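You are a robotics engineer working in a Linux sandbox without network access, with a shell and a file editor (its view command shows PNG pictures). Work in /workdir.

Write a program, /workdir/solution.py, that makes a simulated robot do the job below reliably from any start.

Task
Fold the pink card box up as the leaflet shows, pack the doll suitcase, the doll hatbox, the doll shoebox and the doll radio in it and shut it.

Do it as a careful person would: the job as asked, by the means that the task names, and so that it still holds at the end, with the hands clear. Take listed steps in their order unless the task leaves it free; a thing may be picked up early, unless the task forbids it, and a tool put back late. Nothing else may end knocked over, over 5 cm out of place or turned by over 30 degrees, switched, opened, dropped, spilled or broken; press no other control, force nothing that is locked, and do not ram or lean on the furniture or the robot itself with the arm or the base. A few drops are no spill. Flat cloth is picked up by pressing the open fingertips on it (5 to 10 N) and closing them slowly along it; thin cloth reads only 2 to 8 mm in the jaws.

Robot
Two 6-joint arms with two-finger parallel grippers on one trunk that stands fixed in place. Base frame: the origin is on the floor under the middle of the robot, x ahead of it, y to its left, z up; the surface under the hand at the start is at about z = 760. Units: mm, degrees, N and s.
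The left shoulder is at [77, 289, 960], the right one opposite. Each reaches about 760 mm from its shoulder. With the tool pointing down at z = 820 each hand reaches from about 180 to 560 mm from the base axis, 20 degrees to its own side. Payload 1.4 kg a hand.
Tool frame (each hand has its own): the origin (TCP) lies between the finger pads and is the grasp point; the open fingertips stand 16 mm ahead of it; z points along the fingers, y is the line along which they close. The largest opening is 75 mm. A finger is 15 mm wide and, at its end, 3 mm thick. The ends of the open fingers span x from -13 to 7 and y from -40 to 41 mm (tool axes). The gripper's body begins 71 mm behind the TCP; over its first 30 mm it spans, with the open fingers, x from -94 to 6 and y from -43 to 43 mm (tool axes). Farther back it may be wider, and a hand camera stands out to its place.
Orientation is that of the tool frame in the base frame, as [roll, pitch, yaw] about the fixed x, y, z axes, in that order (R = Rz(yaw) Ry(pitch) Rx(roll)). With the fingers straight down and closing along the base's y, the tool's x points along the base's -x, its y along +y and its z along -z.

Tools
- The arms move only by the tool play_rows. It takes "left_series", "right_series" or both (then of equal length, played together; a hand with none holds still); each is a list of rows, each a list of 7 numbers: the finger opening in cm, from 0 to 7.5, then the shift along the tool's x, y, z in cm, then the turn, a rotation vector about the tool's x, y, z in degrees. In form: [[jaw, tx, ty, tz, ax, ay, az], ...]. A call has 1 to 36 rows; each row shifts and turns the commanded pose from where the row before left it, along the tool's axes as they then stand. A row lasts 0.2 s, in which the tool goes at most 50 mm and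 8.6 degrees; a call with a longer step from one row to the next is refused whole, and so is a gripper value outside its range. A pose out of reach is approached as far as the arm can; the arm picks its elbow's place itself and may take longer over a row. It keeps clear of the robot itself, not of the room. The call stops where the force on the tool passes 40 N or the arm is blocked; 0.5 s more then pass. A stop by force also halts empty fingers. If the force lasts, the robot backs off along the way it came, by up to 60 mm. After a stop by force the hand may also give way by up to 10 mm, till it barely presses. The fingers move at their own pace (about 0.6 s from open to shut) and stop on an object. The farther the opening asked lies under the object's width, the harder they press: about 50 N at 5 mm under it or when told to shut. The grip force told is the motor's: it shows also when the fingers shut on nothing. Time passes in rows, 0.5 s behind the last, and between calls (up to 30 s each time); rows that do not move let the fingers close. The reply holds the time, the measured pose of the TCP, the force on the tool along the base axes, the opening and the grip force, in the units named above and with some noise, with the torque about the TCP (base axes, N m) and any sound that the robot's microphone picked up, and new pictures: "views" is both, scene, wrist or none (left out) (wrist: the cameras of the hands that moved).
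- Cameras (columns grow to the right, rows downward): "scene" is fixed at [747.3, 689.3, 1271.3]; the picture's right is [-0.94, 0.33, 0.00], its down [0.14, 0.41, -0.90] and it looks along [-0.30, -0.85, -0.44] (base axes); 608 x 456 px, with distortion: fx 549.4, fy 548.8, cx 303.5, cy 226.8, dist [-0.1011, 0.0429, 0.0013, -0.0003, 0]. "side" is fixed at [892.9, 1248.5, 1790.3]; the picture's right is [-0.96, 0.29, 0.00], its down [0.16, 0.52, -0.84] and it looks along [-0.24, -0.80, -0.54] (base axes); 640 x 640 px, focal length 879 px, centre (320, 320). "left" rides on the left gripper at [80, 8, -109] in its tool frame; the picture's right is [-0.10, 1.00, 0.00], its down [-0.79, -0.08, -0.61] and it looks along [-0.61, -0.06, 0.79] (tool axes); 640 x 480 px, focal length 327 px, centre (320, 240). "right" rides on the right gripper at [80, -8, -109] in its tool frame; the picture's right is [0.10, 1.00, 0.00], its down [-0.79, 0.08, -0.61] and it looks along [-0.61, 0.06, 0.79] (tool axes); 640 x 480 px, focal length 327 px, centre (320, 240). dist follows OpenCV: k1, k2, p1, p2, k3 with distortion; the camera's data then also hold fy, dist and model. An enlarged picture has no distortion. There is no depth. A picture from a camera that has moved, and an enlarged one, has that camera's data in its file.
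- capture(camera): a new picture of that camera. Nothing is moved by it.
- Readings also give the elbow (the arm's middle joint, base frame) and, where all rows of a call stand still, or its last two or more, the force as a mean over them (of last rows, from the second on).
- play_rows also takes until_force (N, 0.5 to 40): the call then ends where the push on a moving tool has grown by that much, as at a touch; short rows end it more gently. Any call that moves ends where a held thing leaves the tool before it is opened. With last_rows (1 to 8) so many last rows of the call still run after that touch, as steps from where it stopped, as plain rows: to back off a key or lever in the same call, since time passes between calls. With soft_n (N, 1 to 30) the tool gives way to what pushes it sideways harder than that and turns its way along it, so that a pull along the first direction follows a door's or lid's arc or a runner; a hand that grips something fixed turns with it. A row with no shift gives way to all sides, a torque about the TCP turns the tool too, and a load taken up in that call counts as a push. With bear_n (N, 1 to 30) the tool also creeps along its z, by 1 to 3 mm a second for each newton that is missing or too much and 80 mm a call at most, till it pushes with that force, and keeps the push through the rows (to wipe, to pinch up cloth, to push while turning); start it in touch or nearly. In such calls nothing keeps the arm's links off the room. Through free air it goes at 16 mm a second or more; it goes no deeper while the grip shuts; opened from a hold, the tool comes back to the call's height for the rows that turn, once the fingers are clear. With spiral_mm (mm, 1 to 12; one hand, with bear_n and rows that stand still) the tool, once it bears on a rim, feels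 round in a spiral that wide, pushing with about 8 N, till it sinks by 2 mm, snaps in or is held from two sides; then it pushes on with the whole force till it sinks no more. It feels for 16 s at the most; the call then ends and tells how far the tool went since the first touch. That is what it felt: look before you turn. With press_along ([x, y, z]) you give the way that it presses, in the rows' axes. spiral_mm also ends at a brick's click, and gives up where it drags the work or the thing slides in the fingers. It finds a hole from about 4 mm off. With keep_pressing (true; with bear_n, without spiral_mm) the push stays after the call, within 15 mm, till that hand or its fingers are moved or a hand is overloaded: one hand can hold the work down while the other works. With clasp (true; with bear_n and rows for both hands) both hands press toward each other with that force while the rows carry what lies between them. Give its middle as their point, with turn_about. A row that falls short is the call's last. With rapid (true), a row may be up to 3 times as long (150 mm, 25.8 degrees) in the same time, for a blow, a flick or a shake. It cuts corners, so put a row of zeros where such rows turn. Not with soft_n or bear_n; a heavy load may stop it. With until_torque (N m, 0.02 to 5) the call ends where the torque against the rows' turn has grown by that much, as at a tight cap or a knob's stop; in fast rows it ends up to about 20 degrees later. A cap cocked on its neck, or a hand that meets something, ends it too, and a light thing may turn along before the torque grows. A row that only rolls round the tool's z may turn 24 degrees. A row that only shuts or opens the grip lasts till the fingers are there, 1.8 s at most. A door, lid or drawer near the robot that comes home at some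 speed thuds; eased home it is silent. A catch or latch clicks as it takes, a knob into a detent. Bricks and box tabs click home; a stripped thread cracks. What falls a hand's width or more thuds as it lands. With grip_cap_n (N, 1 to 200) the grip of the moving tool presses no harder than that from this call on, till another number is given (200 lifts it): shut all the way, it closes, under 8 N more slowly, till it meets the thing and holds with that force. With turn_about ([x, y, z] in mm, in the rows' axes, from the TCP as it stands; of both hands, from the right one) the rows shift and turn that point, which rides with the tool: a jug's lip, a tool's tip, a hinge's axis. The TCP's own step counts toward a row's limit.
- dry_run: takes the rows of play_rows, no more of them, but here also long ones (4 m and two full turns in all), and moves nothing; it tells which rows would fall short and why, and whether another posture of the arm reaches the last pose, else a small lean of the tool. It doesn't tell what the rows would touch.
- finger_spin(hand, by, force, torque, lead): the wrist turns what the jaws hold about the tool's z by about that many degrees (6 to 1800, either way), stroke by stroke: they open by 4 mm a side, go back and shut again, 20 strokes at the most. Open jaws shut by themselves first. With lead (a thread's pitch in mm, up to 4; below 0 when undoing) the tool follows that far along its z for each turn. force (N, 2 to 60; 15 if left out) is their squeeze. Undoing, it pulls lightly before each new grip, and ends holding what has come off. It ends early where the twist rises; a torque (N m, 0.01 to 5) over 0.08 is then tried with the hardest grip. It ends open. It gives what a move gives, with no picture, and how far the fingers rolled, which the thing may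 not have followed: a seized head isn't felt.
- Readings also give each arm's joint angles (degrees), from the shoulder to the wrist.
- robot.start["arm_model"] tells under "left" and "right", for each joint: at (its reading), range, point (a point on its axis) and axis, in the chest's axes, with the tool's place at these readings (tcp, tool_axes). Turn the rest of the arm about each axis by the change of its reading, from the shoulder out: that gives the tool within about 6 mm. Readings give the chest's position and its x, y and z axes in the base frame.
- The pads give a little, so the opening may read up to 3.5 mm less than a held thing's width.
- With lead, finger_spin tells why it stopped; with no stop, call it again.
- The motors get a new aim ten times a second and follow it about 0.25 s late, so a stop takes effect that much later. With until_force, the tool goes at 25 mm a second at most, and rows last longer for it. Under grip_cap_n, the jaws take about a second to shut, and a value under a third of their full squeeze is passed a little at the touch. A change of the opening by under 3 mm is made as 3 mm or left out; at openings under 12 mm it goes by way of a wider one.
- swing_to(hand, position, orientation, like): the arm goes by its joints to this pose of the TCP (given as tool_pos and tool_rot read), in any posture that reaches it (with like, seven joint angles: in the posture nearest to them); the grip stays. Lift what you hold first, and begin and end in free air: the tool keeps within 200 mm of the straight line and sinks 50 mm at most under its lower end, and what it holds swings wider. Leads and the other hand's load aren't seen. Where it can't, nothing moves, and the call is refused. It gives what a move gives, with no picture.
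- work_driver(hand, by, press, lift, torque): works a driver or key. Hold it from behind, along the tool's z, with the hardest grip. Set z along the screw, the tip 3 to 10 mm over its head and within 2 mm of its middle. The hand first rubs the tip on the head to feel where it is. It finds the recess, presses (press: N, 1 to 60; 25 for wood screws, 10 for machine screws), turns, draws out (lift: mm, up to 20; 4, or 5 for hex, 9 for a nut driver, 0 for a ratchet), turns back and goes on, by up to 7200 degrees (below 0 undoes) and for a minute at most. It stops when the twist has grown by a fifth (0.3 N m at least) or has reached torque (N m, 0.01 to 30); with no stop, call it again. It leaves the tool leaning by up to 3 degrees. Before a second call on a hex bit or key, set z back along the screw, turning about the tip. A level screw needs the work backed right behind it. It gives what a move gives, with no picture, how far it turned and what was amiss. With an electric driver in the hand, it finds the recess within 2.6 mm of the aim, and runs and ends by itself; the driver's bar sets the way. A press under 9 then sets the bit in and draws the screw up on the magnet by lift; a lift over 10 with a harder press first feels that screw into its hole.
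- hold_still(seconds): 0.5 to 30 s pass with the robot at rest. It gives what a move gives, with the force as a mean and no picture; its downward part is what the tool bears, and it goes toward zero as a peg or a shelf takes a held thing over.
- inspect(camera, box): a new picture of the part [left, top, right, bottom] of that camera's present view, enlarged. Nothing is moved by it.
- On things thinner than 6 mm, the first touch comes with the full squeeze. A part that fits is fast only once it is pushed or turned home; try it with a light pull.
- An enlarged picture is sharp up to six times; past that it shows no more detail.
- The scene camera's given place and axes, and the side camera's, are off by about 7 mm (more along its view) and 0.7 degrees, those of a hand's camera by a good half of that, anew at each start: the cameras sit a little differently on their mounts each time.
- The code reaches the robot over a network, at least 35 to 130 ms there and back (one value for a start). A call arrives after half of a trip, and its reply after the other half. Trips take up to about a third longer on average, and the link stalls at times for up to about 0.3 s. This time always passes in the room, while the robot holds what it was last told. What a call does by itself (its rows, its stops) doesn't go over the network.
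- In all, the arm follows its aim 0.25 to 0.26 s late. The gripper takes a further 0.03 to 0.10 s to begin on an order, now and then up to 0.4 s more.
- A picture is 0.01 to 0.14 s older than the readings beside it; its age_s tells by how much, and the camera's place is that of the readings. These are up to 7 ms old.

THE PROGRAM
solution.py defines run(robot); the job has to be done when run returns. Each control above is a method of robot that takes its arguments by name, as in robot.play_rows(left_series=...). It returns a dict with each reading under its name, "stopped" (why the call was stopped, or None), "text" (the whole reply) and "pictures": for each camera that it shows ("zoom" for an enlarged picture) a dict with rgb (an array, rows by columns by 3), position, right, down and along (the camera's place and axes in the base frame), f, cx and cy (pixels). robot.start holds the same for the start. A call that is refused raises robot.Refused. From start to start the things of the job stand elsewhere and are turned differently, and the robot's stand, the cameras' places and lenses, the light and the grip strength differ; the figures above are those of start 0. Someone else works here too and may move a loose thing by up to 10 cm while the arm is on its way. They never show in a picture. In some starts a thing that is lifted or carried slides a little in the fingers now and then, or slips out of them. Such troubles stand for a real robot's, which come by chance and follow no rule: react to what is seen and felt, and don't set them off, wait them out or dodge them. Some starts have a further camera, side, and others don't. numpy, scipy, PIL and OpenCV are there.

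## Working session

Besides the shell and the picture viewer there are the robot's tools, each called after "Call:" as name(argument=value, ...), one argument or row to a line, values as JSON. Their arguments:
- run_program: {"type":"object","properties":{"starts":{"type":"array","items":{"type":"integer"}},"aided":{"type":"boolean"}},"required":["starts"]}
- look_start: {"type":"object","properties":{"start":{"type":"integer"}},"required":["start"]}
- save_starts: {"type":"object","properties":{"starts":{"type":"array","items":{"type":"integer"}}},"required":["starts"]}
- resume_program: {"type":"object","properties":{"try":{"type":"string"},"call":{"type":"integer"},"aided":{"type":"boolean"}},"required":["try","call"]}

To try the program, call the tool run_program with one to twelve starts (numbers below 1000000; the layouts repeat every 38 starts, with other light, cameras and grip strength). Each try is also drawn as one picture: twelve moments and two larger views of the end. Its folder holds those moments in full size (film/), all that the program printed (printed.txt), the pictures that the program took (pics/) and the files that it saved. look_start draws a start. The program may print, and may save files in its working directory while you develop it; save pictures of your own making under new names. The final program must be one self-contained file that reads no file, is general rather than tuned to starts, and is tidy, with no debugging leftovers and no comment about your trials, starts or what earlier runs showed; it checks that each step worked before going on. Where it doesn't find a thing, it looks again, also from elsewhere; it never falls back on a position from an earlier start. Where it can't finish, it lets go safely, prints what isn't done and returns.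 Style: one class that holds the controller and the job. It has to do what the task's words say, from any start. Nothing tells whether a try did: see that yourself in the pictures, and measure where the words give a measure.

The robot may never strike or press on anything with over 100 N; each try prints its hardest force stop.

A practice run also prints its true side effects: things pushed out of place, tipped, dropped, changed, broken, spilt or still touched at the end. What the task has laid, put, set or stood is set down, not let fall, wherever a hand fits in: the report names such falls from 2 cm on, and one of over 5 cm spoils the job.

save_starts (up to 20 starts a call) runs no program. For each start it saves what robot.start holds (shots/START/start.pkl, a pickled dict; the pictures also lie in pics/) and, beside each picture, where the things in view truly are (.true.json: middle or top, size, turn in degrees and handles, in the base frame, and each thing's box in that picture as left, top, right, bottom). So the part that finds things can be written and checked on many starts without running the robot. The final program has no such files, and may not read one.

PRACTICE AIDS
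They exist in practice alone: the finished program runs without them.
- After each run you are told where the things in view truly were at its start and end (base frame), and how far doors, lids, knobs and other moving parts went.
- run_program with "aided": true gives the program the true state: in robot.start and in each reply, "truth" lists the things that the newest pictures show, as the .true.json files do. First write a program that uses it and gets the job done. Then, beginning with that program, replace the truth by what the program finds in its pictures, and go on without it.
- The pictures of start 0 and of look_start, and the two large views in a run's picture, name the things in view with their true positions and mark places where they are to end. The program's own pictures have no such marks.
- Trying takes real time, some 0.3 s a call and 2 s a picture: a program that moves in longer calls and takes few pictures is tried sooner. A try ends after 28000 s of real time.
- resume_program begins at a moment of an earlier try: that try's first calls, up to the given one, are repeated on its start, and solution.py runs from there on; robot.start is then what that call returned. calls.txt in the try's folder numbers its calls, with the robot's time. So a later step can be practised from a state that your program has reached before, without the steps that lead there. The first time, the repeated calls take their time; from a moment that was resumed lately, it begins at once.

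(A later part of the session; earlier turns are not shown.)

```bash
cd /workdir/src; cat b_core.py
```

```text
# The estimate: the box's x, y and yaw; its creases; for each arm the joint offsets, the camera's mount and the
# foot's place; each fixed camera's error; and the play of the joints in the newest picture.
BOX, CREASES = np.arange(3), np.arange(3, 18)
ARM = {'left': np.arange(18, 35), 'right': np.arange(35, 52)}
FIXED = {'scene': np.arange(52, 58), 'side': np.arange(58, 64)}
PLAY = np.arange(64, 70)
PARK = {'left': np.array([-25, -5, 95, 70, 90, 0.]), 'right': np.array([-10, -5, 95, 70, 90, 0.])}
PLAY_SPREAD = np.array([.12, .06, .06, .1, .1, .1])


class Trouble(Exception):
    """A step can't be done."""


class BoxJob:
    def __init__(self, robot):
        self.robot, self.reply = robot, robot.start
        self.random = np.random.default_rng(0)
        self.x = np.zeros(70)
        spread = np.r_[15, 15, 2, [.2] * 15, ([2] * 6 + [4, 4, 9] + [.5] * 3 + [5, 5, 3, .2, .2]) * 2,
                       [7, 7, 12, .7, .7, .7] * 2, PLAY_SPREAD]
        self.P = np.diag(spread ** 2)
        self.aim = {hand: forward(hand, self.reading(hand)) for hand in SIDE}
        self.goal = {hand: self.reading(hand) for hand in SIDE}
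        self.jaw = {hand: 75.0 for hand in SIDE}
        self.drag = {hand: np.array([.25, .55, .5, .38, .38, .35]) for hand in SIDE}
        self.force = {hand: np.zeros(3) for hand in SIDE}
        self.blocks, self.hold = {}, None

    # ------------------------------------------------------------ where things are

    def reading(self, hand):
        return np.array(self.reply[hand + '_joint angles'], float)[[0, 1, 3, 4, 5, 6]]

    def opening(self, hand):
        return float(self.reply[hand + '_grip_width'])

    def angle(self, name):
        return self.x[CREASES[NUMBER[name]]]

    def angles(self, **changes):
        angles = self.x[CREASES]
        for name, angle in changes.items():
            angles[NUMBER[name]] = angle
        return angles

    def shape(self, anchor='base', **changes):
        """The panels' frames after these changes of the creases, if one panel stays where it is."""
        (turns, shifts), (old_turns, old_shifts) = panel_frames(self.angles(**changes)), panel_frames(self.angles())
        k = NUMBER[anchor]
        back = old_turns[k] @ turns[k].T
        return back @ turns, (shifts - shifts[k]) @ back.T + old_shifts[k]

    def box_frame(self, x=None):
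        x = self.x if x is None else x
        return about(Z, x[2]), np.array([x[0], x[1], TABLE])

    def arm_frame(self, hand, x=None):
        """Turn and shift from the frame in which an arm's joints are reckoned to the box frame."""
        x = self.x if x is None else x
        axes, origin = self.box_frame(x)
        error = x[ARM[hand]]
        tilt = turn([*error[15:], 0])
        return axes.T @ tilt, axes.T @ (arm_foot(hand) - tilt @ arm_foot(hand) + error[12:15] - origin)

    def tool(self, hand, q=None, x=None):
        """The tool's true place and axes in the box frame, at these joint readings."""
        x = self.x if x is None else x
        axes, shift = self.arm_frame(hand, x)
        place, tool = forward(hand, (self.reading(hand) if q is None else q) + x[ARM[hand][:6]])
        return place @ axes.T + shift, axes @ tool

    def joints(self, hand, place, tool):
        """The joint readings that put the tool at poses of the box frame, and the room left in reach."""
        axes, shift = self.arm_frame(hand)
        q, room = inverse(hand, (place - shift) @ axes, axes.T @ tool)
        q = q - self.x[ARM[hand][:6]]
        return q, np.minimum(room, np.minimum(q - LIMITS[:, 0], LIMITS[:, 1] - q).min(-1))

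    def mount(self, hand, x):
        axes, place = MOUNT[hand]
        return axes @ turn(x[ARM[hand][9:12]]), place + axes @ x[ARM[hand][6:9]]

    def camera(self, picture, x):
        """A picture's camera in the box frame."""
        name = picture['name']
        if name in SIDE:
            place, tool = self.tool(name, picture['joints'][name] + x[PLAY], x)
            axes, offset = self.mount(name, x)
            return tool @ axes, place + tool @ offset
        (axes, place), (box, origin) = picture['told'], self.box_frame(x)
        return box.T @ axes @ turn(x[FIXED[name][3:]]), box.T @ (place + axes @ x[FIXED[name][:3]] - origin)

    def arm_balls(self, hand, q, opening):
        """Centres (box frame) and radii of the balls that outline an arm."""
        axes, shift = self.arm_frame(hand)
        place, tool, points, directions = chain(hand, q + self.x[ARM[hand][:6]])
        balls, (links, radii) = hand_balls(round(opening)), link_balls(points, directions, SIDE[hand])
        centres = np.concatenate([place[..., None, :] + balls[:, :3] @ np.swapaxes(tool, -1, -2), links], -2)
        return centres @ axes.T + shift, np.r_[balls[:, 3], radii]

    # ------------------------------------------------------------ seeing

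    def shoot(self, name, box=None):
        if box is None:
            return self.develop(name, self.robot.capture(camera=name)['pictures'][name])
        return self.develop(name, self.robot.inspect(camera=name, box=[int(v) for v in box])['pictures']['zoom'])

    def develop(self, name, picture):
        image = cv2.GaussianBlur(picture['rgb'].astype(np.float32), (0, 0), .6)
        return dict(picture, name=name, image=image, told=told_camera(picture),
                    joints={hand: self.reading(hand) for hand in SIDE},
                    openings={hand: self.opening(hand) for hand in SIDE})

    def arm_mask(self, picture, x):
        """The pixels that the arms may cover."""
        axes, eye = self.camera(picture, x)
        mask = np.zeros(picture['rgb'].shape[:2], np.uint8)
        for hand in SIDE:
            q, opening = picture['joints'][hand], picture['openings'][hand]
            place, tool = self.tool(hand, q, x)
            own = hand == picture['name']
            for side in (1, -1):
                seen = (finger_points(side, opening) @ tool.T + place - eye) @ axes
                for piece in np.concatenate([seen[:-1], seen[1:]], 1):
                    if piece[:, 2].min() > 10:
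                        cv2.fillConvexPoly(mask, cv2.convexHull(np.int32(project(picture, piece))), 1)
            centres, radii = self.arm_balls(hand, q, opening)
            for centre, radius in zip((centres - eye) @ axes, radii):
                if radius > 0 and centre[2] > 2 * radius and not (own and radius > 15):
                    cv2.circle(mask, np.int32(project(picture, centre)).tolist(),
                               int(1.3 * radius * picture['f'] / centre[2]), 1, -1)
        return cv2.dilate(mask, np.ones((9, 9), np.uint8))

    def edge_marks(self, picture, x, reach, mask):
        """Finds the card's cut edges near where the estimate x puts them."""
        axes, eye = self.camera(picture, x)
        frames = panel_frames(x[CREASES])
        k = EDGES[:, 0].astype(int)
        turns, shifts = frames[0][k], frames[1][k]
        normal = turns[:, :, 2]
        facing = (normal * unit(eye - apply(turns, np.c_[EDGES[:, 1:3], 0 * k + 1.5]) - shifts)).sum(1)
        flat = np.c_[EDGES[:, 1:3], np.where(facing > 0, 3., 0.)]
        points, outward = apply(turns, flat) + shifts, apply(turns[:, :, :2], EDGES[:, 3:5])

        def pixel(p):
            return project(picture, (p - eye) @ axes)

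        at = pixel(points)
        along = unit(pixel(points + np.cross(normal, outward)) - at)
        across = np.c_[along[:, 1], -along[:, 0]]
        across *= np.sign((across * (pixel(points + outward) - at)).sum(1))[:, None]
        cut = ((pixel(points - 3 * normal * np.sign(facing)[:, None]) - at) * across).sum(1)
        use = (abs(facing) > .2) & ((points - eye) @ axes[:, 2] > 30) & (at > 3).all(1) & \
              (at < np.array(mask.shape[::-1]) - 4).all(1)
        use &= ~card_between(frames, eye, points - 2 * outward, k) & ~card_between(frames, eye, points, k)
        use &= (cut > 1.5) | (k == 0) | ~card_between(frames, eye, points + 2.5 * outward, k, 9)
        use[use] = mask[at[use, 1].astype(int), at[use, 0].astype(int)] == 0
        if not use.any():
            return None
        k, flat, at, along, across = k[use], flat[use], at[use], along[use], across[use]
        steps = np.arange(-reach - 4, reach + 4.01, .5)
        grid = at[:, None] + steps[:, None] * across[:, None]
        colour = sum(sample(picture['image'], grid + j * along[:, None]) for j in (-1, 0, 1)) / 3
        pink = colour[..., 0] - colour[..., 1]
        fall, inside = pink[:, 6:-10] - pink[:, 10:-6], pink[:, 2:-14]
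        good = (inside > .14 * colour[:, 2:-14, 0]) & (inside > 14) & \
               (np.minimum(pink[:, 11:-5], pink[:, 13:-3]) < .72 * inside) & (sample(mask, grid)[:, 12:-4] == 0)
        score = np.where(good, fall / np.maximum(inside, 1), 0)
        peak = (score >= np.roll(score, 1, 1)) & (score > np.roll(score, -1, 1)) & (score > .16)
        peak[:, [0, -1]] = False
        weight = np.where(peak, np.minimum(score, .4) * np.exp(-.5 * (steps[8:-8] / (.8 * reach)) ** 2), 0)
        found, best = weight.max(1) > 0, np.clip(weight.argmax(1), 1, fall.shape[1] - 2)
        a, b, c = (fall[np.arange(len(k)), best + j] for j in (-1, 0, 1))
        offset = steps[8:-8][best] + .5 * np.clip(.5 * (a - c) / np.minimum(a - 2 * b + c, -1e-6), -1, 1)
        return dict(panel=k[found], flat=flat[found], across=across[found], sought=k,
                    pixel=(at + offset[:, None] * across)[found])

    def edge_misses(self, picture, x, marks):
        """How far the estimate x misses the marks, in pixels, and how that changes with x."""
        axes, eye = self.camera(picture, x)
        turns, shifts = panel_frames(x[CREASES])
        k = marks['panel']
        points = apply(turns[k], marks['flat']) + shifts[k]

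        def miss(p):
            return ((project(picture, (p - eye) @ axes) - marks['pixel']) * marks['across']).sum(1)

        misses = miss(points)
        slope = np.stack([miss(points + .01 * e) - misses for e in (X, Y, Z)], 1) / .01
        by_camera = -np.c_[slope, np.radians(np.cross(points - eye, slope))]
        name = picture['name']
        free = np.r_[BOX, ARM[name], PLAY] if name in SIDE else np.r_[BOX, FIXED[name]]
        J = np.zeros((len(k), len(x)))
        for i in free:
            moved_axes, moved_eye = self.camera(picture, x + .01 * (np.arange(len(x)) == i))
            change = moved_axes @ axes.T
            J[:, i] = by_camera @ np.r_[moved_eye - eye, np.degrees(change[[2, 0, 1], [1, 2, 0]])] / .01
        for j, (_, point, axis, *_) in enumerate(PANELS.values()):
            swing = np.cross(turns[j] @ axis, points - turns[j] @ point - shifts[j])
            J[:, CREASES[j]] = np.radians((slope * swing).sum(1)) * CARRIED[k, j]
        return misses, J

    def fit(self, picture, x, reaches, mask):
        """Fits the estimate to a picture, beginning at x. Gives a score, the estimate, its information and the marks."""
        known = np.linalg.inv(self.P)
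        for reach in reaches:
            marks = self.edge_marks(picture, x, reach, mask)
            if marks is None or len(marks['panel']) < 8:
                return -np.inf, x, known, None
            misses, J = self.edge_misses(picture, x, marks)
            for scale in np.maximum(.6, reach / np.array([3, 5, 7, 9])):
                weight = .25 / (1 + (misses / scale) ** 2) ** 2 / scale ** 2
                information = known + J.T * weight @ J
                step = -np.linalg.solve(information, J.T @ (weight * misses) + known @ (x - self.x))
                x, misses = x + step, misses + J @ step
        marks['misses'] = misses
        return np.exp(-misses ** 2).sum() - (x - self.x) @ known @ (x - self.x), x, information, marks

    def study(self, picture, tries=1):
        """Takes a picture's edges into the estimate."""
        self.forget(PLAY, PLAY_SPREAD)
        self.x[PLAY] = 0
        if picture['name'] in SIDE and picture['openings'][picture['name']] > 30:
            self.study_fingers(picture)
        mask = self.arm_mask(picture, self.x)
        starts = [self.x] + list(self.random.multivariate_normal(self.x, self.P * .6, tries - 1))
        reaches = (20, 12, 6, 3, 3) if tries > 1 else (10, 6, 3, 3)
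        _, x, information, marks = max((self.fit(picture, x, reaches, mask) for x in starts), key=lambda fit: fit[0])
        if marks is not None:
            self.x, self.P = x, np.linalg.inv(information)
        return marks

    def study_fingers(self, picture):
        """The fingertips in a hand's own picture tell where its camera sits."""
        hand = picture['name']

        def pixels(x):
            axes, place = self.mount(hand, x)
            tips = np.array([[7, side * (picture['openings'][hand] / 2 + 1.3), 13.2] for side in (1, -1)])
            return project(picture, (tips - place) @ axes).ravel()

        tips = [fingertip(picture, guess + [0, 4]) for guess in pixels(self.x).reshape(2, 2)]
        if all(tip is not None for tip in tips):
            self.measure(lambda x: pixels(x) - np.ravel(tips), ARM[hand][6:12], 1.0)

    def measure(self, miss, free, spread):
        """Takes a measurement into the estimate, unless it is too unlikely."""
        misses = np.atleast_1d(miss(self.x))
        J = np.zeros((len(misses), len(self.x)))
        for i in free:
            J[:, i] = (miss(self.x + .01 * (np.arange(len(self.x)) == i)) - misses) / .01
        expected = J @ self.P @ J.T + spread ** 2 * np.eye(len(misses))
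        if misses @ np.linalg.solve(expected, misses) > 12 + 2 * len(misses):
            return False
        gain = self.P @ J.T @ np.linalg.inv(expected)
        self.x, self.P = self.x - gain @ misses, self.P - gain @ expected @ gain.T
        return True

    def forget(self, which, spread):
        self.P[which], self.P[:, which] = 0, 0
        self.P[which, which] = np.square(spread)

    def doubt(self, which, spread):
        self.P[which, which] += np.square(spread)

    # ------------------------------------------------------------ keeping clear

    def gaps(self, hand, q, opening, frames=None, skip=(), other=None):
        """The arm's least distance from the table, the card, the things around and the other arm."""
        centres, radii = self.arm_balls(hand, q, opening)
        big, radii = (radii > 0) | (np.arange(len(radii)) % 7 == 0), radii + LOOSE
        frames = frames or panel_frames(self.angles())
        low = centres[..., 2] - radii
        gaps, columns, radii = {'table': low.min(-1)}, np.moveaxis(centres, -1, 0).astype(np.float32, 'C'), np.float32(radii)
        for k, name in enumerate(NAMES):
            if name not in skip:
                corners = PANELS[name][3] @ frames[0][k][:, :2].T + frames[1][k]
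                middle, half = (corners.max(0) + corners.min(0)) / 2, np.ptp(corners, axis=0) / 2 + 3
                beyond = reduce(np.maximum, [abs(columns[i] - np.float32(middle[i])) - np.float32(half[i]) for i in range(3)]) - radii
                near = beyond < 20
                beyond[near] = panel_gap(frames, name, centres[near]) - np.broadcast_to(radii, near.shape)[near]
                gaps[name] = beyond.min(-1)
        axes, origin = self.box_frame()
        world = centres[..., big, :] @ axes.T + origin
        for name, (block_axes, middle, half) in self.blocks.items():
            if name not in skip:
                beyond = abs((world - middle) @ block_axes) - half
                gaps[name] = (np.linalg.norm(np.maximum(beyond, 0), axis=-1) + np.minimum(beyond.max(-1), 0)
                              - radii[big]).min(-1)
        if 'arm' not in skip:
            other = (self.reading(OTHER[hand]), self.jaw[OTHER[hand]]) if other is None else other
            gaps['arm'] = self.apart(hand, q, opening, *other)
        return gaps

    def apart(self, hand, q, opening, other_q, other_opening):
        """The least distance between the arms."""
        (mine, radii), (theirs, _) = self.arm_balls(hand, q, opening), self.arm_balls(OTHER[hand], other_q, other_opening)
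        big = (radii > 0) | (np.arange(len(radii)) % 9 == 0)
        mine, theirs, radii = np.float32(mine[..., big, :]), np.float32(theirs[..., big, :]), np.float32(radii + LOOSE)[big]
        squares = (mine ** 2).sum(-1)[..., None] + (theirs ** 2).sum(-1)[..., None, :] - 2 * mine @ np.swapaxes(theirs, -1, -2)
        return (np.sqrt(np.maximum(squares, 0)) - radii[:, None] - radii).min((-1, -2))

    def clearance(self, hand, q, opening, **options):
        return np.min(list(self.gaps(hand, q, opening, **options).values()), 0)

    def way_between(self, hand, start, end, opening, margin, other, tries):
        """Joint readings of a free way from start to end, through as few stops as can be found."""
        def free(a, b):
            q = np.linspace(a, b, int(abs(b - a).max() / 2.5) + 2)
            ease = np.minimum(abs(q - start).max(1) / 2 + ends[0], abs(q - end).max(1) / 2 + ends[1])
            return (self.clearance(hand, q, opening, other=other) >= np.minimum(margin, ease)).all()

        ends = self.clearance(hand, np.array([start, end]), opening, other=other) - 1
        if self.apart(hand, end, opening, *other) < 3:
            return None
        if free(start, end):
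            return [end]
        trees = [[[start]], [[end]]]
        for count in range(tries):
            tree, facing = trees[count % 2], trees[1 - count % 2]
            branch = tree[self.random.integers(len(tree))]
            stop = branch[-1] + self.random.random() * .5 * (facing[0][0] - branch[-1]) + \
                self.random.random() * (self.random.normal(size=6) * [10, 8, 12, 20, 20, 30] - [0, 15, 0, 0, 0, 0])
            stop = np.clip(stop, LIMITS[:, 0] + 6, LIMITS[:, 1] - 6)
            if inverse(hand, *forward(hand, stop))[1] < 3 or abs(inverse(hand, *forward(hand, stop))[0] - stop).max() > .1 \
                    or not free(branch[-1], stop):
                continue
            tree.append(branch + [stop])
            for rest in sorted(facing, key=lambda b: len(b) * 30 + abs(b[-1] - stop).max())[:3]:
                if free(stop, rest[-1]):
                    way = tree[-1] + rest[::-1]
                    return (way[::-1] if count % 2 else way)[1:]
        return None

    # ------------------------------------------------------------ moving

    def note(self, reply):
        self.reply = reply

    def rows(self, hand, goals, jaws, extra=None):
        """Rows that lead the joints through these readings, with an allowance for their friction."""
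        rows, last = [], self.goal[hand]
        for i, (goal, jaw) in enumerate(zip(goals, jaws)):
            order = goal + self.drag[hand] * np.clip((goal - last) / .06, -1, 1) + (0 if extra is None else extra[i])
            (place, axes), (old_place, old_axes) = forward(hand, order), self.aim[hand]
            swing = turn_of(old_axes.T @ axes)
            count = int(max(np.linalg.norm(place - old_place) / 48, np.linalg.norm(swing) / 8.4)) + 1
            for j in range(count):
                shift = (old_axes @ turn(swing * j / count)).T @ (place - old_place) / count
                rows.append([float(v) for v in (np.clip(jaw, 0, 75) / 10, *shift / 10, *swing / count)])
            self.aim[hand], last = (place, axes), goal
        self.goal[hand], self.jaw[hand] = last, float(jaws[-1])
        return rows

    def play(self, hand, goals, jaw=None, extra=None, **options):
        goals = np.reshape(goals, (-1, 6))
        rows = self.rows(hand, goals, np.broadcast_to(self.jaw[hand] if jaw is None else jaw, len(goals)), extra)
        return all(self.send(hand, rows[i:i + 36], **options) for i in range(0, len(rows), 36))

    def send(self, hand, rows, **options):
        """Plays rows and tells whether they ran to their end. If not, the hand's goal is where it has got to."""
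        self.note(self.robot.play_rows(**{hand + '_series': rows}, **options))
        if self.reply['stopped'] or 'out of reach' in self.reply['text']:
            self.aim[hand], self.goal[hand] = forward(hand, self.reading(hand)), self.reading(hand)
            self.force[hand] = np.zeros(3)
            return False
        return True

    def clamp(self, hand, jaw, force=200):
        """Moves the fingers alone, and gives the opening that they come to."""
        for _ in range(3):
            if self.send(hand, [[float(jaw) / 10, 0, 0, 0, 0, 0, 0]] * 2, grip_cap_n=force):
                break
        self.jaw[hand] = float(jaw)
        return self.opening(hand)

    def travel(self, hand, way, jaw):
        """Takes a hand through free air, by way of these joint readings."""
        stops = [self.reading(hand), *way]
        goals = []
        for a, b in zip(stops[:-1], stops[1:]):
            places, axes = forward(hand, np.linspace(a, b, 9))
            length = np.linalg.norm(np.diff(places, axis=0), axis=1).max() * 8
            swing = np.linalg.norm(turn_of(np.swapaxes(axes[:-1], 1, 2) @ axes[1:]), axis=1).max() * 8
            count = int(max(length / 34, swing / 6)) + 2
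            share = np.linspace(0, 1, count + 1)[1:, None]
            goals += list(a + (b - a) * (share - .1 * sin(360 * share)))
        return self.play(hand, goals, jaw)

    def line(self, hand, place, axes=None, step=8):
        """Joint readings along a straight line from the hand's goal to a pose of the box frame."""
        start, start_axes = self.tool(hand, self.goal[hand])
        swing = np.zeros(3) if axes is None else turn_of(axes @ start_axes.T)
        share = np.linspace(0, 1, int(max(np.linalg.norm(place - start), 2 * np.linalg.norm(swing)) / step) + 2)[1:, None]
        return self.joints(hand, start + share * (place - start), turn(share * swing) @ start_axes)[0]

    def push(self, hand, q, force, tip=(0, 0, 15)):
        """What to add to joint readings so that a point of the tool pushes with a force (box frame)."""
        place, axes = forward(hand, q)
        lever = jacobian(hand, q, (place + axes @ np.array(tip, float))[..., None, :])
        return np.degrees(apply(lever, np.asarray(force, float) @ self.arm_frame(hand)[0]) / STIFFNESS)

    def follow(self, hand, places, axes=None, jaws=None, forces=0., tip=(0, 0, 15), step=4, **options):
        """Leads the tool through poses of the box frame, while a point of it pushes with these forces."""
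        places = np.reshape(places, (-1, 3))
        last = (*self.tool(hand, self.goal[hand]), self.jaw[hand], self.force[hand])
        keys = zip(places, np.broadcast_to(last[1] if axes is None else axes, (len(places), 3, 3)),
                   np.broadcast_to(last[2] if jaws is None else jaws, len(places)), np.broadcast_to(forces, places.shape))
        path = []
        for key in keys:
            swing = turn_of(key[1] @ last[1].T)
            length = max(np.linalg.norm(key[0] - last[0]), 1.5 * np.linalg.norm(swing), abs(key[2] - last[2]) / 2)
            for u in np.linspace(0, 1, int(max(length / step, np.linalg.norm(key[3] - last[3]) / 4)) + 2)[1:]:
                path.append([turn(u * swing) @ last[1] if i == 1 else last[i] + u * (key[i] - last[i]) for i in range(4)])
            last = key
        places, axes, jaws, forces = map(np.array, zip(*path))
        goals, self.force[hand] = self.joints(hand, places, axes)[0], forces[-1]
        return self.play(hand, goals, jaws, self.push(hand, goals, forces, tip), **options)

    def leans(self, most=60, count=6000):
        """Random tool axes that lean from straight down by no more than so much."""
        lean, bearing = most * np.sqrt(self.random.random(count)), self.random.uniform(0, 360, count)
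        return turn(np.c_[cos(bearing), sin(bearing), 0 * lean] * lean[:, None]) @ \
            about(Z, self.random.uniform(0, 360, count)) @ DOWN

    # ------------------------------------------------------------ getting to know the arms

    def calibrate(self, hand, count=5):
        """Looks at the blank from several sides, so that the estimate learns the arm's errors."""
        axes = self.leans(55, 20000)
        places = self.random.uniform([-170, -140, 70], [170, 140, 170], (len(axes), 3))
        q, room = self.joints(hand, places, axes)
        eye, view = places + axes @ MOUNT[hand][1], axes @ MOUNT[hand][0] @ unit(Z - .25 * Y)
        spot = eye - view * (eye[:, 2:] / np.minimum(view[:, 2:], -.01))
        q = q[(room > 7) & (view[:, 2] < -.5) & (abs(spot[:, 0]) < 80) & (abs(spot[:, 1] - 10) < 120)][:150]
        q = q[self.clearance(hand, q, 75) > 45]
        seen = []
        for i in range(count):
            weights = np.array([2, 1.5, 1, 1, 1.5, .6])
            if seen:
                k = np.min([np.linalg.norm((q - old) * weights, axis=1) for old in seen], 0).argmax()
            else:
                k = np.linalg.norm((q - self.reading(hand)) * weights, axis=1).argmin()
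            seen.append(q[k])
            self.bring({hand: (q[k], 75)}, margin=35)
            self.study(self.shoot(hand), tries=10 if i < 3 else 1)
```

```bash
cd /workdir/src; cat c_job.py
```

```text
    # ------------------------------------------------------------ choosing poses

    def options(self, hand, move, count):
        """The best of a move's variants that this hand can do: their numbers, joint readings and merits."""
        q, room = self.joints(hand, move.places, move.axes)
        room = room.min(1)
        merit = move.merit + .3 * np.minimum(room, 18)
        order = np.argsort(self.random.normal(size=len(room)) * (1 + count / 50) - merit)
        order, found = order[room[order] > 5], np.zeros(0, int)
        for first in range(0, min(len(order), 600), 3 * count):
            keep = order[first:first + 3 * count]
            for k, (jaw, shape) in enumerate(zip(move.jaws, move.shapes)):
                if len(keep):
                    gaps = self.gaps(hand, q[keep, k], jaw, shape, skip=('arm', *move.skip))
                    slack = np.min([gap for name, gap in gaps.items() if name not in move.touch], 0)
                    merit[keep] = np.minimum(merit[keep], move.merit[keep] + .3 * np.minimum(room[keep], 18) + .5 * (slack - 8))
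                    keep = keep[(slack > 1.5) & (np.min(list(gaps.values()), 0) > -3)]
            found = np.r_[found, keep]
            if len(found) >= count:
                break
        found = found[np.argsort(-merit[found])][:count]
        return found, q[found], merit[found]

    def pins(self, region):
        """A move in which the shut fingers come down on flat card, somewhere between two corners."""
        axes = self.leans(50, 2500)
        spots = np.c_[self.random.uniform(*region, (len(axes), 2)), np.full(len(axes), 3.)]
        tips = foremost(axes, -Z) + np.outer(-2 * np.sign(axes[:, 2, 1]), Y)
        under = [name for name in NAMES if panel_gap(self.shape(), name, spots).min() < 5 and abs(self.angle(name)) < 20]
        return SimpleNamespace(places=(spots - apply(axes, tips))[:, None] + [30 * Z, 0 * Z], axes=axes[:, None].repeat(2, 1),
                               merit=-.1 * acos(-axes[:, 2, 2]) - .02 * np.linalg.norm(spots[:, :2] - np.mean(region, 0), axis=1),
                               jaws=[0, 0], touch=('table', *under), skip=(), spot=spots, tip=tips)

    def holds(self, hand, move, region):
        """Ways for a hand to hold the box down during a move, by a wall or on a flat region, with their best variants."""
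        ways = self.wall_grips([]) if region == WALLS else [self.pins(region)]
        if self.hold and self.hold.hand == hand and (region == WALLS) == (self.hold.jaws[0] > 0) and \
                (region == WALLS or np.array_equal(np.clip(self.hold.spot[:2], *region), self.hold.spot[:2])):
            ways.insert(0, varied(self.hold, merit=np.array([6.]), places=self.hold.places[None], axes=self.hold.axes[None], kept=True))
        shapes = [self.shape(), *move.shapes[:getattr(move, 'held', None)][::-max(1, len(move.shapes) // 4)]]
        keys = np.minimum(range(len(shapes)), 1)
        return [(way, *self.options(hand, varied(way, places=way.places[:, keys], axes=way.axes[:, keys], shapes=shapes,
                                                 jaws=way.jaws[0] * (1 - keys)), 200 // len(ways))) for way in ways]

    def arrange(self, moves, region=None, press=0., hands=SIDE):
        """Chooses a hand and a variant for a move, holds the box with the other hand if a region is named for
        that, and brings the hand to the move's first pose."""
        choices, pools, best = [], {}, (-np.inf,)
        for move, hand in product(moves if isinstance(moves, list) else [moves], hands):
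            move.axes = np.broadcast_to(move.axes, move.places.shape + (3,))
            choices += [(merit, hand, move, number, q) for number, q, merit in zip(*self.options(hand, move, 24))]
        for merit, hand, move, number, q in sorted(choices, key=lambda choice: -choice[0]):
            if not region:
                best = max(best, (merit, hand, move, number, q, None), key=lambda choice: choice[0])
                continue
            if (hand, id(move)) not in pools:
                pools[hand, id(move)] = self.holds(OTHER[hand], move, region)
            for way, held, held_q, held_merit in pools[hand, id(move)]:
                both = merit + held_merit + 4
                rest = np.nonzero(both > best[0] + 1)[0]
                for k in (0, *range(1, getattr(move, 'held', len(q)), 2)):
                    if len(rest):
                        apart = self.apart(hand, q[k], move.jaws[k], held_q[rest, min(k, 1)], 0)
                        both[rest] = np.minimum(both[rest], merit + held_merit[rest] + .2 * apart)
                        rest = rest[(apart > 5) & (both[rest] > best[0])]
                if len(rest):
                    hold = self.hold if hasattr(way, 'kept') else varied(variant(way, held[rest[both[rest].argmax()]]), hand=OTHER[hand])
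                    best = both[rest].max(), hand, move, number, q, hold
        if len(best) == 1:
            raise Trouble('no pose of the arms reaches the place')
        _, hand, move, number, q, hold = best
        ends = {hand: (q[0], move.jaws[0])}
        if hold is None or hold is not self.hold:
            self.unpin()
            if hold:
                ends[hold.hand] = self.joints(hold.hand, hold.places[0], hold.axes[0])[0], hold.jaws[0]
            elif self.apart(hand, q, 75, self.reading(OTHER[hand]), 75).min() < 25:
                ends[OTHER[hand]] = PARK[OTHER[hand]], self.jaw[OTHER[hand]]
        self.bring(ends)
        if hold:
            self.pin(hold, press)
        return hand, variant(move, number)

    def bring(self, ends, margin=10):
        """Takes the hands to their joint readings and openings, one after the other, parking one if it is in the way."""
        orders = [[(hand, *ends[hand]) for hand in order] for order in permutations(ends)]
        parked = {hand: (hand, PARK[hand], self.jaw[hand]) for hand in ends}
        orders += [[parked[order[-1][0]], *order] for order in orders] + \
                  [[parked[step[0]] for step in order] + order for order in orders if len(order) > 1]
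        for tries, order in product((0, 60, 400), orders):
            state, ways = {hand: (self.reading(hand), self.jaw[hand]) for hand in SIDE}, []
            for hand, end, jaw in order:
                ways.append(self.way_between(hand, state[hand][0], end, max(jaw, state[hand][1]), margin, state[OTHER[hand]], tries))
                state[hand] = end, jaw
                if ways[-1] is None:
                    break
            else:
                return all(self.travel(hand, way, jaw) for (hand, _, jaw), way in zip(order, ways))
        raise Trouble('the arms find no free way')

    def pin(self, hold, press):
        """Presses the box on the table with a force."""
        hand, place, tip = hold.hand, hold.places[1], getattr(hold, 'tip', 0 * Z)
        if not self.hold and hold.jaws[0]:
            self.take(hand, hold)
        elif not self.hold:
            self.follow(hand, [place + 8 * Z, place - Z, place - Z], hold.axes[1], forces=[0 * Z, -2 * Z, press], tip=tip, step=6)
        if np.linalg.norm(self.force[hand] - press) > 1:
            self.follow(hand, self.tool(hand, self.goal[hand])[0], forces=press, tip=tip)
        self.hold = hold

    def unpin(self):
        hold, self.hold = self.hold, None
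        if hold:
            place = self.tool(hold.hand, self.goal[hold.hand])[0]
            self.follow(hold.hand, [place, place, place + 1.1 * (hold.places[0] - hold.places[1])], jaws=[0, hold.jaws[0], hold.jaws[0]],
                        tip=getattr(hold, 'tip', 0 * Z), step=9)

    def stay(self, hand):
        """Takes the pose that a hand has got to as its goal, and gives its place."""
        self.goal[hand] = self.reading(hand)
        return self.tool(hand)[0]

    # ------------------------------------------------------------ folding

    def upright(self, across, lean, pitch=35, count=1500):
        """Tool axes whose fingers close along a level direction and lean toward it, and the finger on that side."""
        side = self.random.choice([-1., 1.], count)
        y = np.outer(side, across)
        pitches = self.random.uniform(-pitch, pitch, count)
        axes = about(np.cross(Z, across), self.random.uniform(*lean, count)) @ about(across, pitches) @ \
            np.stack([np.cross(y, -Z), y, 0 * y - Z], -1)
        return axes, side, -.1 * abs(pitches)

    def edge_stroke(self, name, length, along):
        """A move in which the outer finger's pad leads a panel's free edge from the table up and over."""
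        _, point, axis, *_ = PANELS[name]
        out, angles = np.cross(Z, axis), np.r_[0, 0, np.linspace(np.clip(self.angle(name), 8, 60), 78, 6), 90, 105, 120, 135, 150, 176]
        axes, side, merit = self.upright(out, (4, 8))
        jaws = np.interp(angles, [45, 90], [60, 30])
        tips = foremost(axes, -Z)[:, None] + np.multiply.outer(np.outer(side, jaws / 2), Y)
        shift = self.random.uniform(*along, len(axes))
        radial, normal = (np.outer(f(angles), out) + np.outer(g(angles), Z) for f, g in ((cos, sin), (sin, lambda a: -cos(a))))
        path = point + 1.5 * normal + radial * np.where(angles < 82, length, length - 11)[:, None] \
            - np.outer(np.where(angles < 82, np.minimum(length * sin(angles), 7 + angles / 10), 0), Z + .1 * out)
        path[:2] += [5 * out + 30 * Z, 5 * out]
        return SimpleNamespace(places=path + np.outer(shift, abs(axis))[:, None] - apply(axes[:, None], tips), axes=axes[:, None],
                               jaws=jaws, tip=tips[:, 0], shapes=[self.shape()] * 2 + [self.shape(**{name: a}) for a in angles[2:]],
                               merit=merit - .03 * abs(shift - np.mean(along)), touch=('table', PANELS[name][0], 'base'),
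                               skip=[other for other in NAMES if name in carriers(other)], angles=angles[2:], out=out, length=length)

    def break_crease(self, hand, move, force):
        """Lifts a panel that lies flat by the friction of a fingertip on its edge, so that it stays ajar."""
        angles, out = np.array([7, 14, 22, 30, 40, 50]), move.out
        self.follow(hand, move.places[1] - 1.5 * Z, move.axes[1], tip=move.tip)
        self.follow(hand, self.stay(hand), forces=-force * out - 2 * Z, tip=move.tip)
        arc = move.length * (np.outer(cos(angles) - 1, out) + np.outer(sin(angles), Z))
        inward = force * np.interp(angles, [14, 30, 50], [1, .72, .48])
        upward = (TORQUE * np.minimum(angles / 14, 1) / move.length - inward * sin(angles)) / cos(angles)
        self.follow(hand, self.stay(hand) + arc, forces=np.outer(upward, Z) - np.outer(inward, out), tip=move.tip, step=1.6)
        lifted = (self.tool(hand, self.goal[hand])[0] - self.tool(hand)[0]) @ out < 25
        self.follow(hand, [self.stay(hand) + 8 * Z, move.places[0] + 10 * Z + 4 * out], tip=move.tip, step=8)
        return lifted

    def fold_flat(self, name, length, along, region, press, effort=1.):
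        """Pushes a panel up from the table and over, presses it nearly flat, and lets it come back."""
        force = effort * TORQUE / length
        hand, move = self.arrange(self.edge_stroke(name, length, along), region, force * np.cross(Z, PANELS[name][2]) - 27 * Z)
        if self.angle(name) < 8:
            print(self.break_crease(hand, move, 3 * force))
        self.pin(self.hold, -22 * Z)
        self.follow(hand, move.places[1] - Z, move.axes[1], tip=move.tip, step=6)
        forces = np.outer(np.interp(move.angles, [15, 45, 80, 135, 176], [-2.1 * force, -1.8 * force, -1.1 * force, -force, -.2 * press]), move.out) + \
            np.outer(np.interp(move.angles, [0, 15, 40, 90, 135, 176], [0, .45 * force, .4 * force, 0, -1.3 * force, -press]), Z)
        self.follow(hand, move.places[2:], jaws=move.jaws[2:], forces=forces, tip=move.tip, step=3)
        self.follow(hand, [*move.places[:7:-1], move.places[8] + 14 * move.out, move.places[8] + 14 * move.out + 30 * Z], tip=move.tip, step=7)

    def grip(self, name, spots, inward, slant, shapes, count=2500, opening=36, **more):
        """A move in which the fingers come over a panel's edge, take it by its faces and go with it through these shapes."""
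        k, side = NUMBER[name], self.random.choice([-1., 1.], count)
        slants, share = self.random.uniform(*slant, count), self.random.random(count)
        y, z = np.outer(side, Z), apply(about(Z, slants), inward)
        axes = np.stack([np.cross(y, z), y, z], -1)
        places = np.c_[spots[0] + np.outer(share, np.subtract(spots[1], spots[0])), np.full(count, 1.5)]
        shapes = [self.shape()] * 2 + shapes
        turns, shifts = np.array([s[0][k] for s in shapes]), np.array([s[1][k] for s in shapes])
        places = places[:, None] - np.eye(len(shapes))[0, :, None] * 45 * z[:, None]
        return SimpleNamespace(**dict(
            places=apply(turns, places) + shifts, axes=turns @ axes[:, None], jaws=[opening] * 2 + [3] * (len(shapes) - 2),
            shapes=shapes, side=side, merit=-.06 * abs(slants - np.mean(slant)) - 2 * abs(share - .5), touch=(), skip=(name,)) | more)

    def take(self, hand, move):
        self.follow(hand, move.places[1], move.axes[1], step=7)
        self.play(hand, [self.goal[hand]] * 3, 0)

    def let_go(self, hand, opening=36, way=45):
        place, axes = self.tool(hand, self.goal[hand])
        self.follow(hand, [place, place - way * axes[:, 2]], jaws=opening, step=8)

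    def break_front(self, top=42):
        """Pins the front wall and tips the rest of the blank up by a side, so that the front stays ajar."""
        shapes = [self.shape('front', front=a) for a in np.linspace(0, top, 5)[1:]]
        moves = [self.grip(name, [(s * 131, 15), (s * 131, 50)], -s * X, (-45, 45), shapes) for name, s in (('sideL', -1), ('sideR', 1))]
        hand, move = self.arrange(moves, ((-22, -92), (22, -83)), -22 * Z)
        self.take(hand, move)
        lift = move.axes[2:] @ move.axes[1].T @ Z
        self.follow(hand, move.places[2:], move.axes[2:], forces=2.5 * lift, step=6)
        self.follow(hand, move.places[-2:0:-1], move.axes[-2:0:-1], step=8)
        self.let_go(hand)

    def touching(self, name, spots, shapes, axes, side=0):
        """Where a fingertip is when its finger just touches a panel's outer face, over these spots of the panel and
        in these shapes, and the points of the panel that it touches. Side names the finger, or is 0 for both."""
        balls, k = hand_balls(0), NUMBER[name]
        finger = balls[(balls[:, 3] == 0) & (balls[:, 2] > -46), :3] - TIP
        mine = np.outer(np.broadcast_to(side, len(axes)), finger[:, 1]) >= 0
        axes, tips, contacts = np.broadcast_to(axes, (len(axes), len(shapes), 3, 3)), [], []
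        for i, ((x, y, gap), (turns, shifts)) in enumerate(zip(spots, shapes)):
            flat = finger @ np.swapaxes(axes[:, i], 1, 2) @ turns[k] + [x, y, 0]
            first = np.where((outside(name, flat) < 0) & mine, flat[..., 2], -99).argmax(1)
            contacts.append(flat[np.arange(len(flat)), first])
            tips.append(turns[k] @ [x, y, 0] + shifts[k] - np.outer(contacts[-1][:, 2] + gap, turns[k][:, 2]))
        return np.stack(tips, 1), np.stack(contacts, 1)

    def ear_move(self, name, propped):
        """A move that swings an ear in and pinches it on its side. Unless the other ear props the side, it is
        pushed near its foot, or the side would tip in and the ear's corner catch on the floor."""
        (sx, sy), wall, start = np.sign(PANELS[name][3][0]), PANELS[name][0], min(self.angle(name), 70)
        angles = np.r_[start, start, [a for a in (-20, 5, 30, 55, 80, 105, 130, 155, 180) if a > start + 5]]
        heights = np.interp(angles, [80, 130], [28 if propped else 18, 33])
        spots = np.c_[sx * (96.5 + heights), sy * np.interp(angles, [55, 130], [114, 104]), np.r_[12, 12, 0 * angles[3:], -6]]
        shapes = [self.shape(**{name: a, wall: np.interp(a, [30, 105], [88, 92])}) for a in angles]
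        axes, side, merit = self.upright(-sx * X, (0, 0), 45, 2000)
        twist = self.random.uniform(-1, 1, (len(axes), 3)) * [20, 25, 50] * self.random.random((len(axes), 1))
        axes = turn(twist[:, None] * np.interp(angles, [30, 105], [1, 0])[:, None]) @ axes[:, None]
        tips, contacts = self.touching(name, spots, shapes, axes, side)
        high, far = (abs(contacts[..., :2]) - [96.5, 68.3]).T
        tipping = (high / np.maximum(far, 1))[(angles > 0) & (angles < 100)].mean(0)
        merit = .6 * merit - (4 if propped else 20) * tipping - .02 * np.linalg.norm(twist, axis=1)
        jaws = np.clip(98 - sx * tips[..., 0] + np.interp(angles, [30, 55, 80, 180], [-50, -20, 12, -4]), 0, 75)
        places = tips - apply(axes, finger_tip(side[:, None], jaws))
        places[:, 0] += (68 - heights[0]) * Z
        forces = 2 * np.c_[-sx * cos(angles), -sy * sin(angles), 0 * angles] * (angles < 170)[:, None]
        return SimpleNamespace(places=places, axes=axes, openings=jaws, jaws=np.median(jaws, 0), shapes=shapes, merit=merit,
                               touch=(wall,), skip=(name,), forces=forces, name=name)

    def fold_ear(self, names, propped):
        """Folds one of these ears so far that it springs back to square, and gives its name."""
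        hand, move = self.arrange([self.ear_move(name, propped) for name in names], ((-70, -100), (70, 110)), -16 * Z)
        self.follow(hand, move.places[1], move.axes[1], move.openings[1], step=9)
        self.follow(hand, move.places[2:], move.axes[2:], move.openings[2:], move.forces[2:], step=6)
        place = move.places[-1] * [0, 1, 1] + np.sign(move.places[-1, 0]) * (89 if propped else 96) * X
        self.follow(hand, [place, place + 36 * Z], jaws=12, step=6)
        return move.name

    def steer(self, hand, move, keys, forces, share=1.):
        """Follows some of a move's poses one by one, and learns how much of these forces the card really takes."""
        for k in keys:
            self.follow(hand, move.places[k], move.axes[k], move.jaws[k], share * forces[k], step=5)
            (place, axes), (goal, goal_axes) = self.tool(hand), self.tool(hand, self.goal[hand])
            aside, aside_axes = self.tool(hand, self.goal[hand] + self.push(hand, self.goal[hand], forces[k]))
            ahead, given = (forces[k] @ (p + a @ TIP - goal - goal_axes @ TIP) for p, a in ((place, axes), (aside, aside_axes)))
            share = np.clip(share - .8 * ahead / given, .5, 1.7)
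            print('      share', share)
        return share

    def roll_front(self):
        """Stands the front wall up, rolls its top and the inner wall over the ears and pinches the tabs home.
        One fingertip leads the inner wall, and the other finger comes down outside the front wall."""
        axes, side, merit = self.upright(-Y, (-3, 3), 30)
        start = min(self.angle('front') + .5 * (self.angle('top') + self.angle('inner')), 50)
        keys = []
        for a in np.linspace(start, 88, 6):
            keys.append((-75.5 - 101.4 * cos(a), max(101.4 * sin(a) - np.interp(a, [40, 88], [13, 22]), 2), 0, 12,
                         a, 0, 0, np.interp(a, [15, 45], [5.5, 2]), np.interp(a, [15, 45, 88], [1.5, .6, 0])))
        for a, room, lean in ((25, -20, 14), (45, 0, 16), (65, 15, 18), (85, 18, 20), (105, 12, 20), (118, 2, 14)):
            top = min(a - 12, 90)
            y = -71 + 6.9 * sin(top) + 28 * sin(a) - (3.5 if a < 90 else 1.5) * cos(a)
            keys.append((y, 49.5 + 6.9 * cos(top) + 28 * cos(a) + 1.5 * sin(a), max(y + 73 + room, 0) / cos(lean), lean,
                         90, top, a - top, 5 * max(cos(a), 0), -np.interp(a, [85, 118], [5.5, 8]) * sin(a)))
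        y, z, *rest = keys[0]
        keys = np.array([(y - 6, z + 35, *rest), (y - 6, z, *rest), *keys, (-39, 22, 34, 4, 90, 90, 48, 2, -8),
                         (-39, 5, 34, 0, 90, 90, 56, 2, -7), (-39, 75, 34, 0, 90, 90, 90, 0, 0)])
        axes = about(X, keys[:, 3]) @ axes[:, None]
        tips = foremost(axes[:, -1], -Z)[:, None] - np.multiply.outer(np.outer(side, keys[:, 2] / 2), Y)
        shift = self.random.uniform(-45, 45, len(axes))
        places = np.c_[0 * keys[:, 0], keys[:, :2]] + np.outer(shift, X)[:, None] - apply(axes, tips)
        move = SimpleNamespace(places=places, axes=axes, jaws=keys[:, 2], merit=merit - .05 * abs(shift), touch=('table',),
                               shapes=[self.shape(front=a, top=b, inner=c) for a, b, c in keys[:, 4:7]],
                               skip=('front', 'top', 'inner'))
        hand, move = self.arrange(move, ((-70, 5), (70, 60)), -22 * Z)
        forces = np.c_[0 * keys[:, 0], keys[:, 7:]]
        self.follow(hand, move.places[1], move.axes[1], step=7)
        self.follow(hand, move.places[2:8], move.axes[2:8], move.jaws[2:8], forces[2:8], step=6)
        self.steer(hand, move, range(8, 13), forces)
        BoxJob.follow(self, hand, move.places[13:16], move.axes[13:16], move.jaws[13:16], forces[13:16], step=4)
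        self.status(hand, 'down')
        low = move.places[15] + 5 * Z
        self.follow(hand, low)
        self.clamp(hand, 0, 20); self.status(hand, 'clamp'); print(self.reply[hand + '_finger_force'])
        low = self.stay(hand)
        for f in (6, 12, 18, 24):
            BoxJob.follow(self, hand, low, forces=-f * Z); self.status(hand, f'press {f}')
        BoxJob.follow(self, hand, self.stay(hand))
        self.clamp(hand, 26); self.status(hand, 'open')
        self.follow(hand, low + np.outer([0, 70], Z), jaws=26, step=6)

    def wall_grips(self, shapes, walls=('sideL', 'sideR', 'front')):
        """Moves in which a hand takes the box by a wall and goes with it through these shapes."""
        spots = {'sideL': ([(-128, -35), (-128, 35)], X), 'sideR': ([(128, -35), (128, 35)], -X), 'front': ([(-60, -103), (60, -103)], Y)}
        return [self.grip(name, *spots[name], (-65, 65), shapes, skip=(name, 'top', 'inner')[:3 if name == 'front' else 1]) for name in walls]

    def slide(self, poses, tilt=7):
        """Slides the box through poses on the table, as far as one grip goes at a time. It rides on its front edge,
        so that the lid clears low things."""
        while len(poses):
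            (turns, shifts), (axes, origin), edge = self.shape(), self.box_frame(), -73 * Y
            steps = [(np.eye(3), 0 * Z)] + [(axes.T @ new, (place - origin) @ axes) for new, place in map(self.box_frame, poses)]

            def moved(step, lift):
                swing = step[0] @ about(X, lift)
                return swing @ turns, (shifts - edge) @ swing.T + step[0] @ edge + step[1]

            reached = [np.cumprod(self.joints(hand, move.places[:400], move.axes[:400])[1] > 9, 1).sum(1) - 3
                       for move in self.wall_grips([moved(step, tilt) for step in steps]) for hand in SIDE]
            for count in range(np.sort(np.ravel(reached))[-25], 0, -1):
                try:
                    hand, move = self.arrange(self.wall_grips([moved(step, tilt) for step in steps[:count + 1]] + [moved(steps[count], 0)]))
                    break
                except Trouble:
                    continue
            else:
                raise Trouble('the box is out of reach')
            self.take(hand, move)
            self.follow(hand, move.places[2:], move.axes[2:], step=8)
            self.x[BOX], poses = poses[count - 1], poses[count:]
            self.let_go(hand)

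    def fold_lid_panel(self, name):
        length, along, region = {'flap': (40.3, (-40, 40), ((-45, 125), (45, 190))),
                                 'wingR': (40, (182, 220), ((-70, 150), (25, 225))),
                                 'wingL': (40, (182, 220), ((-25, 150), (70, 225)))}[name]
        self.fold_flat(name, length, along, region, 9)
        self.see()
```

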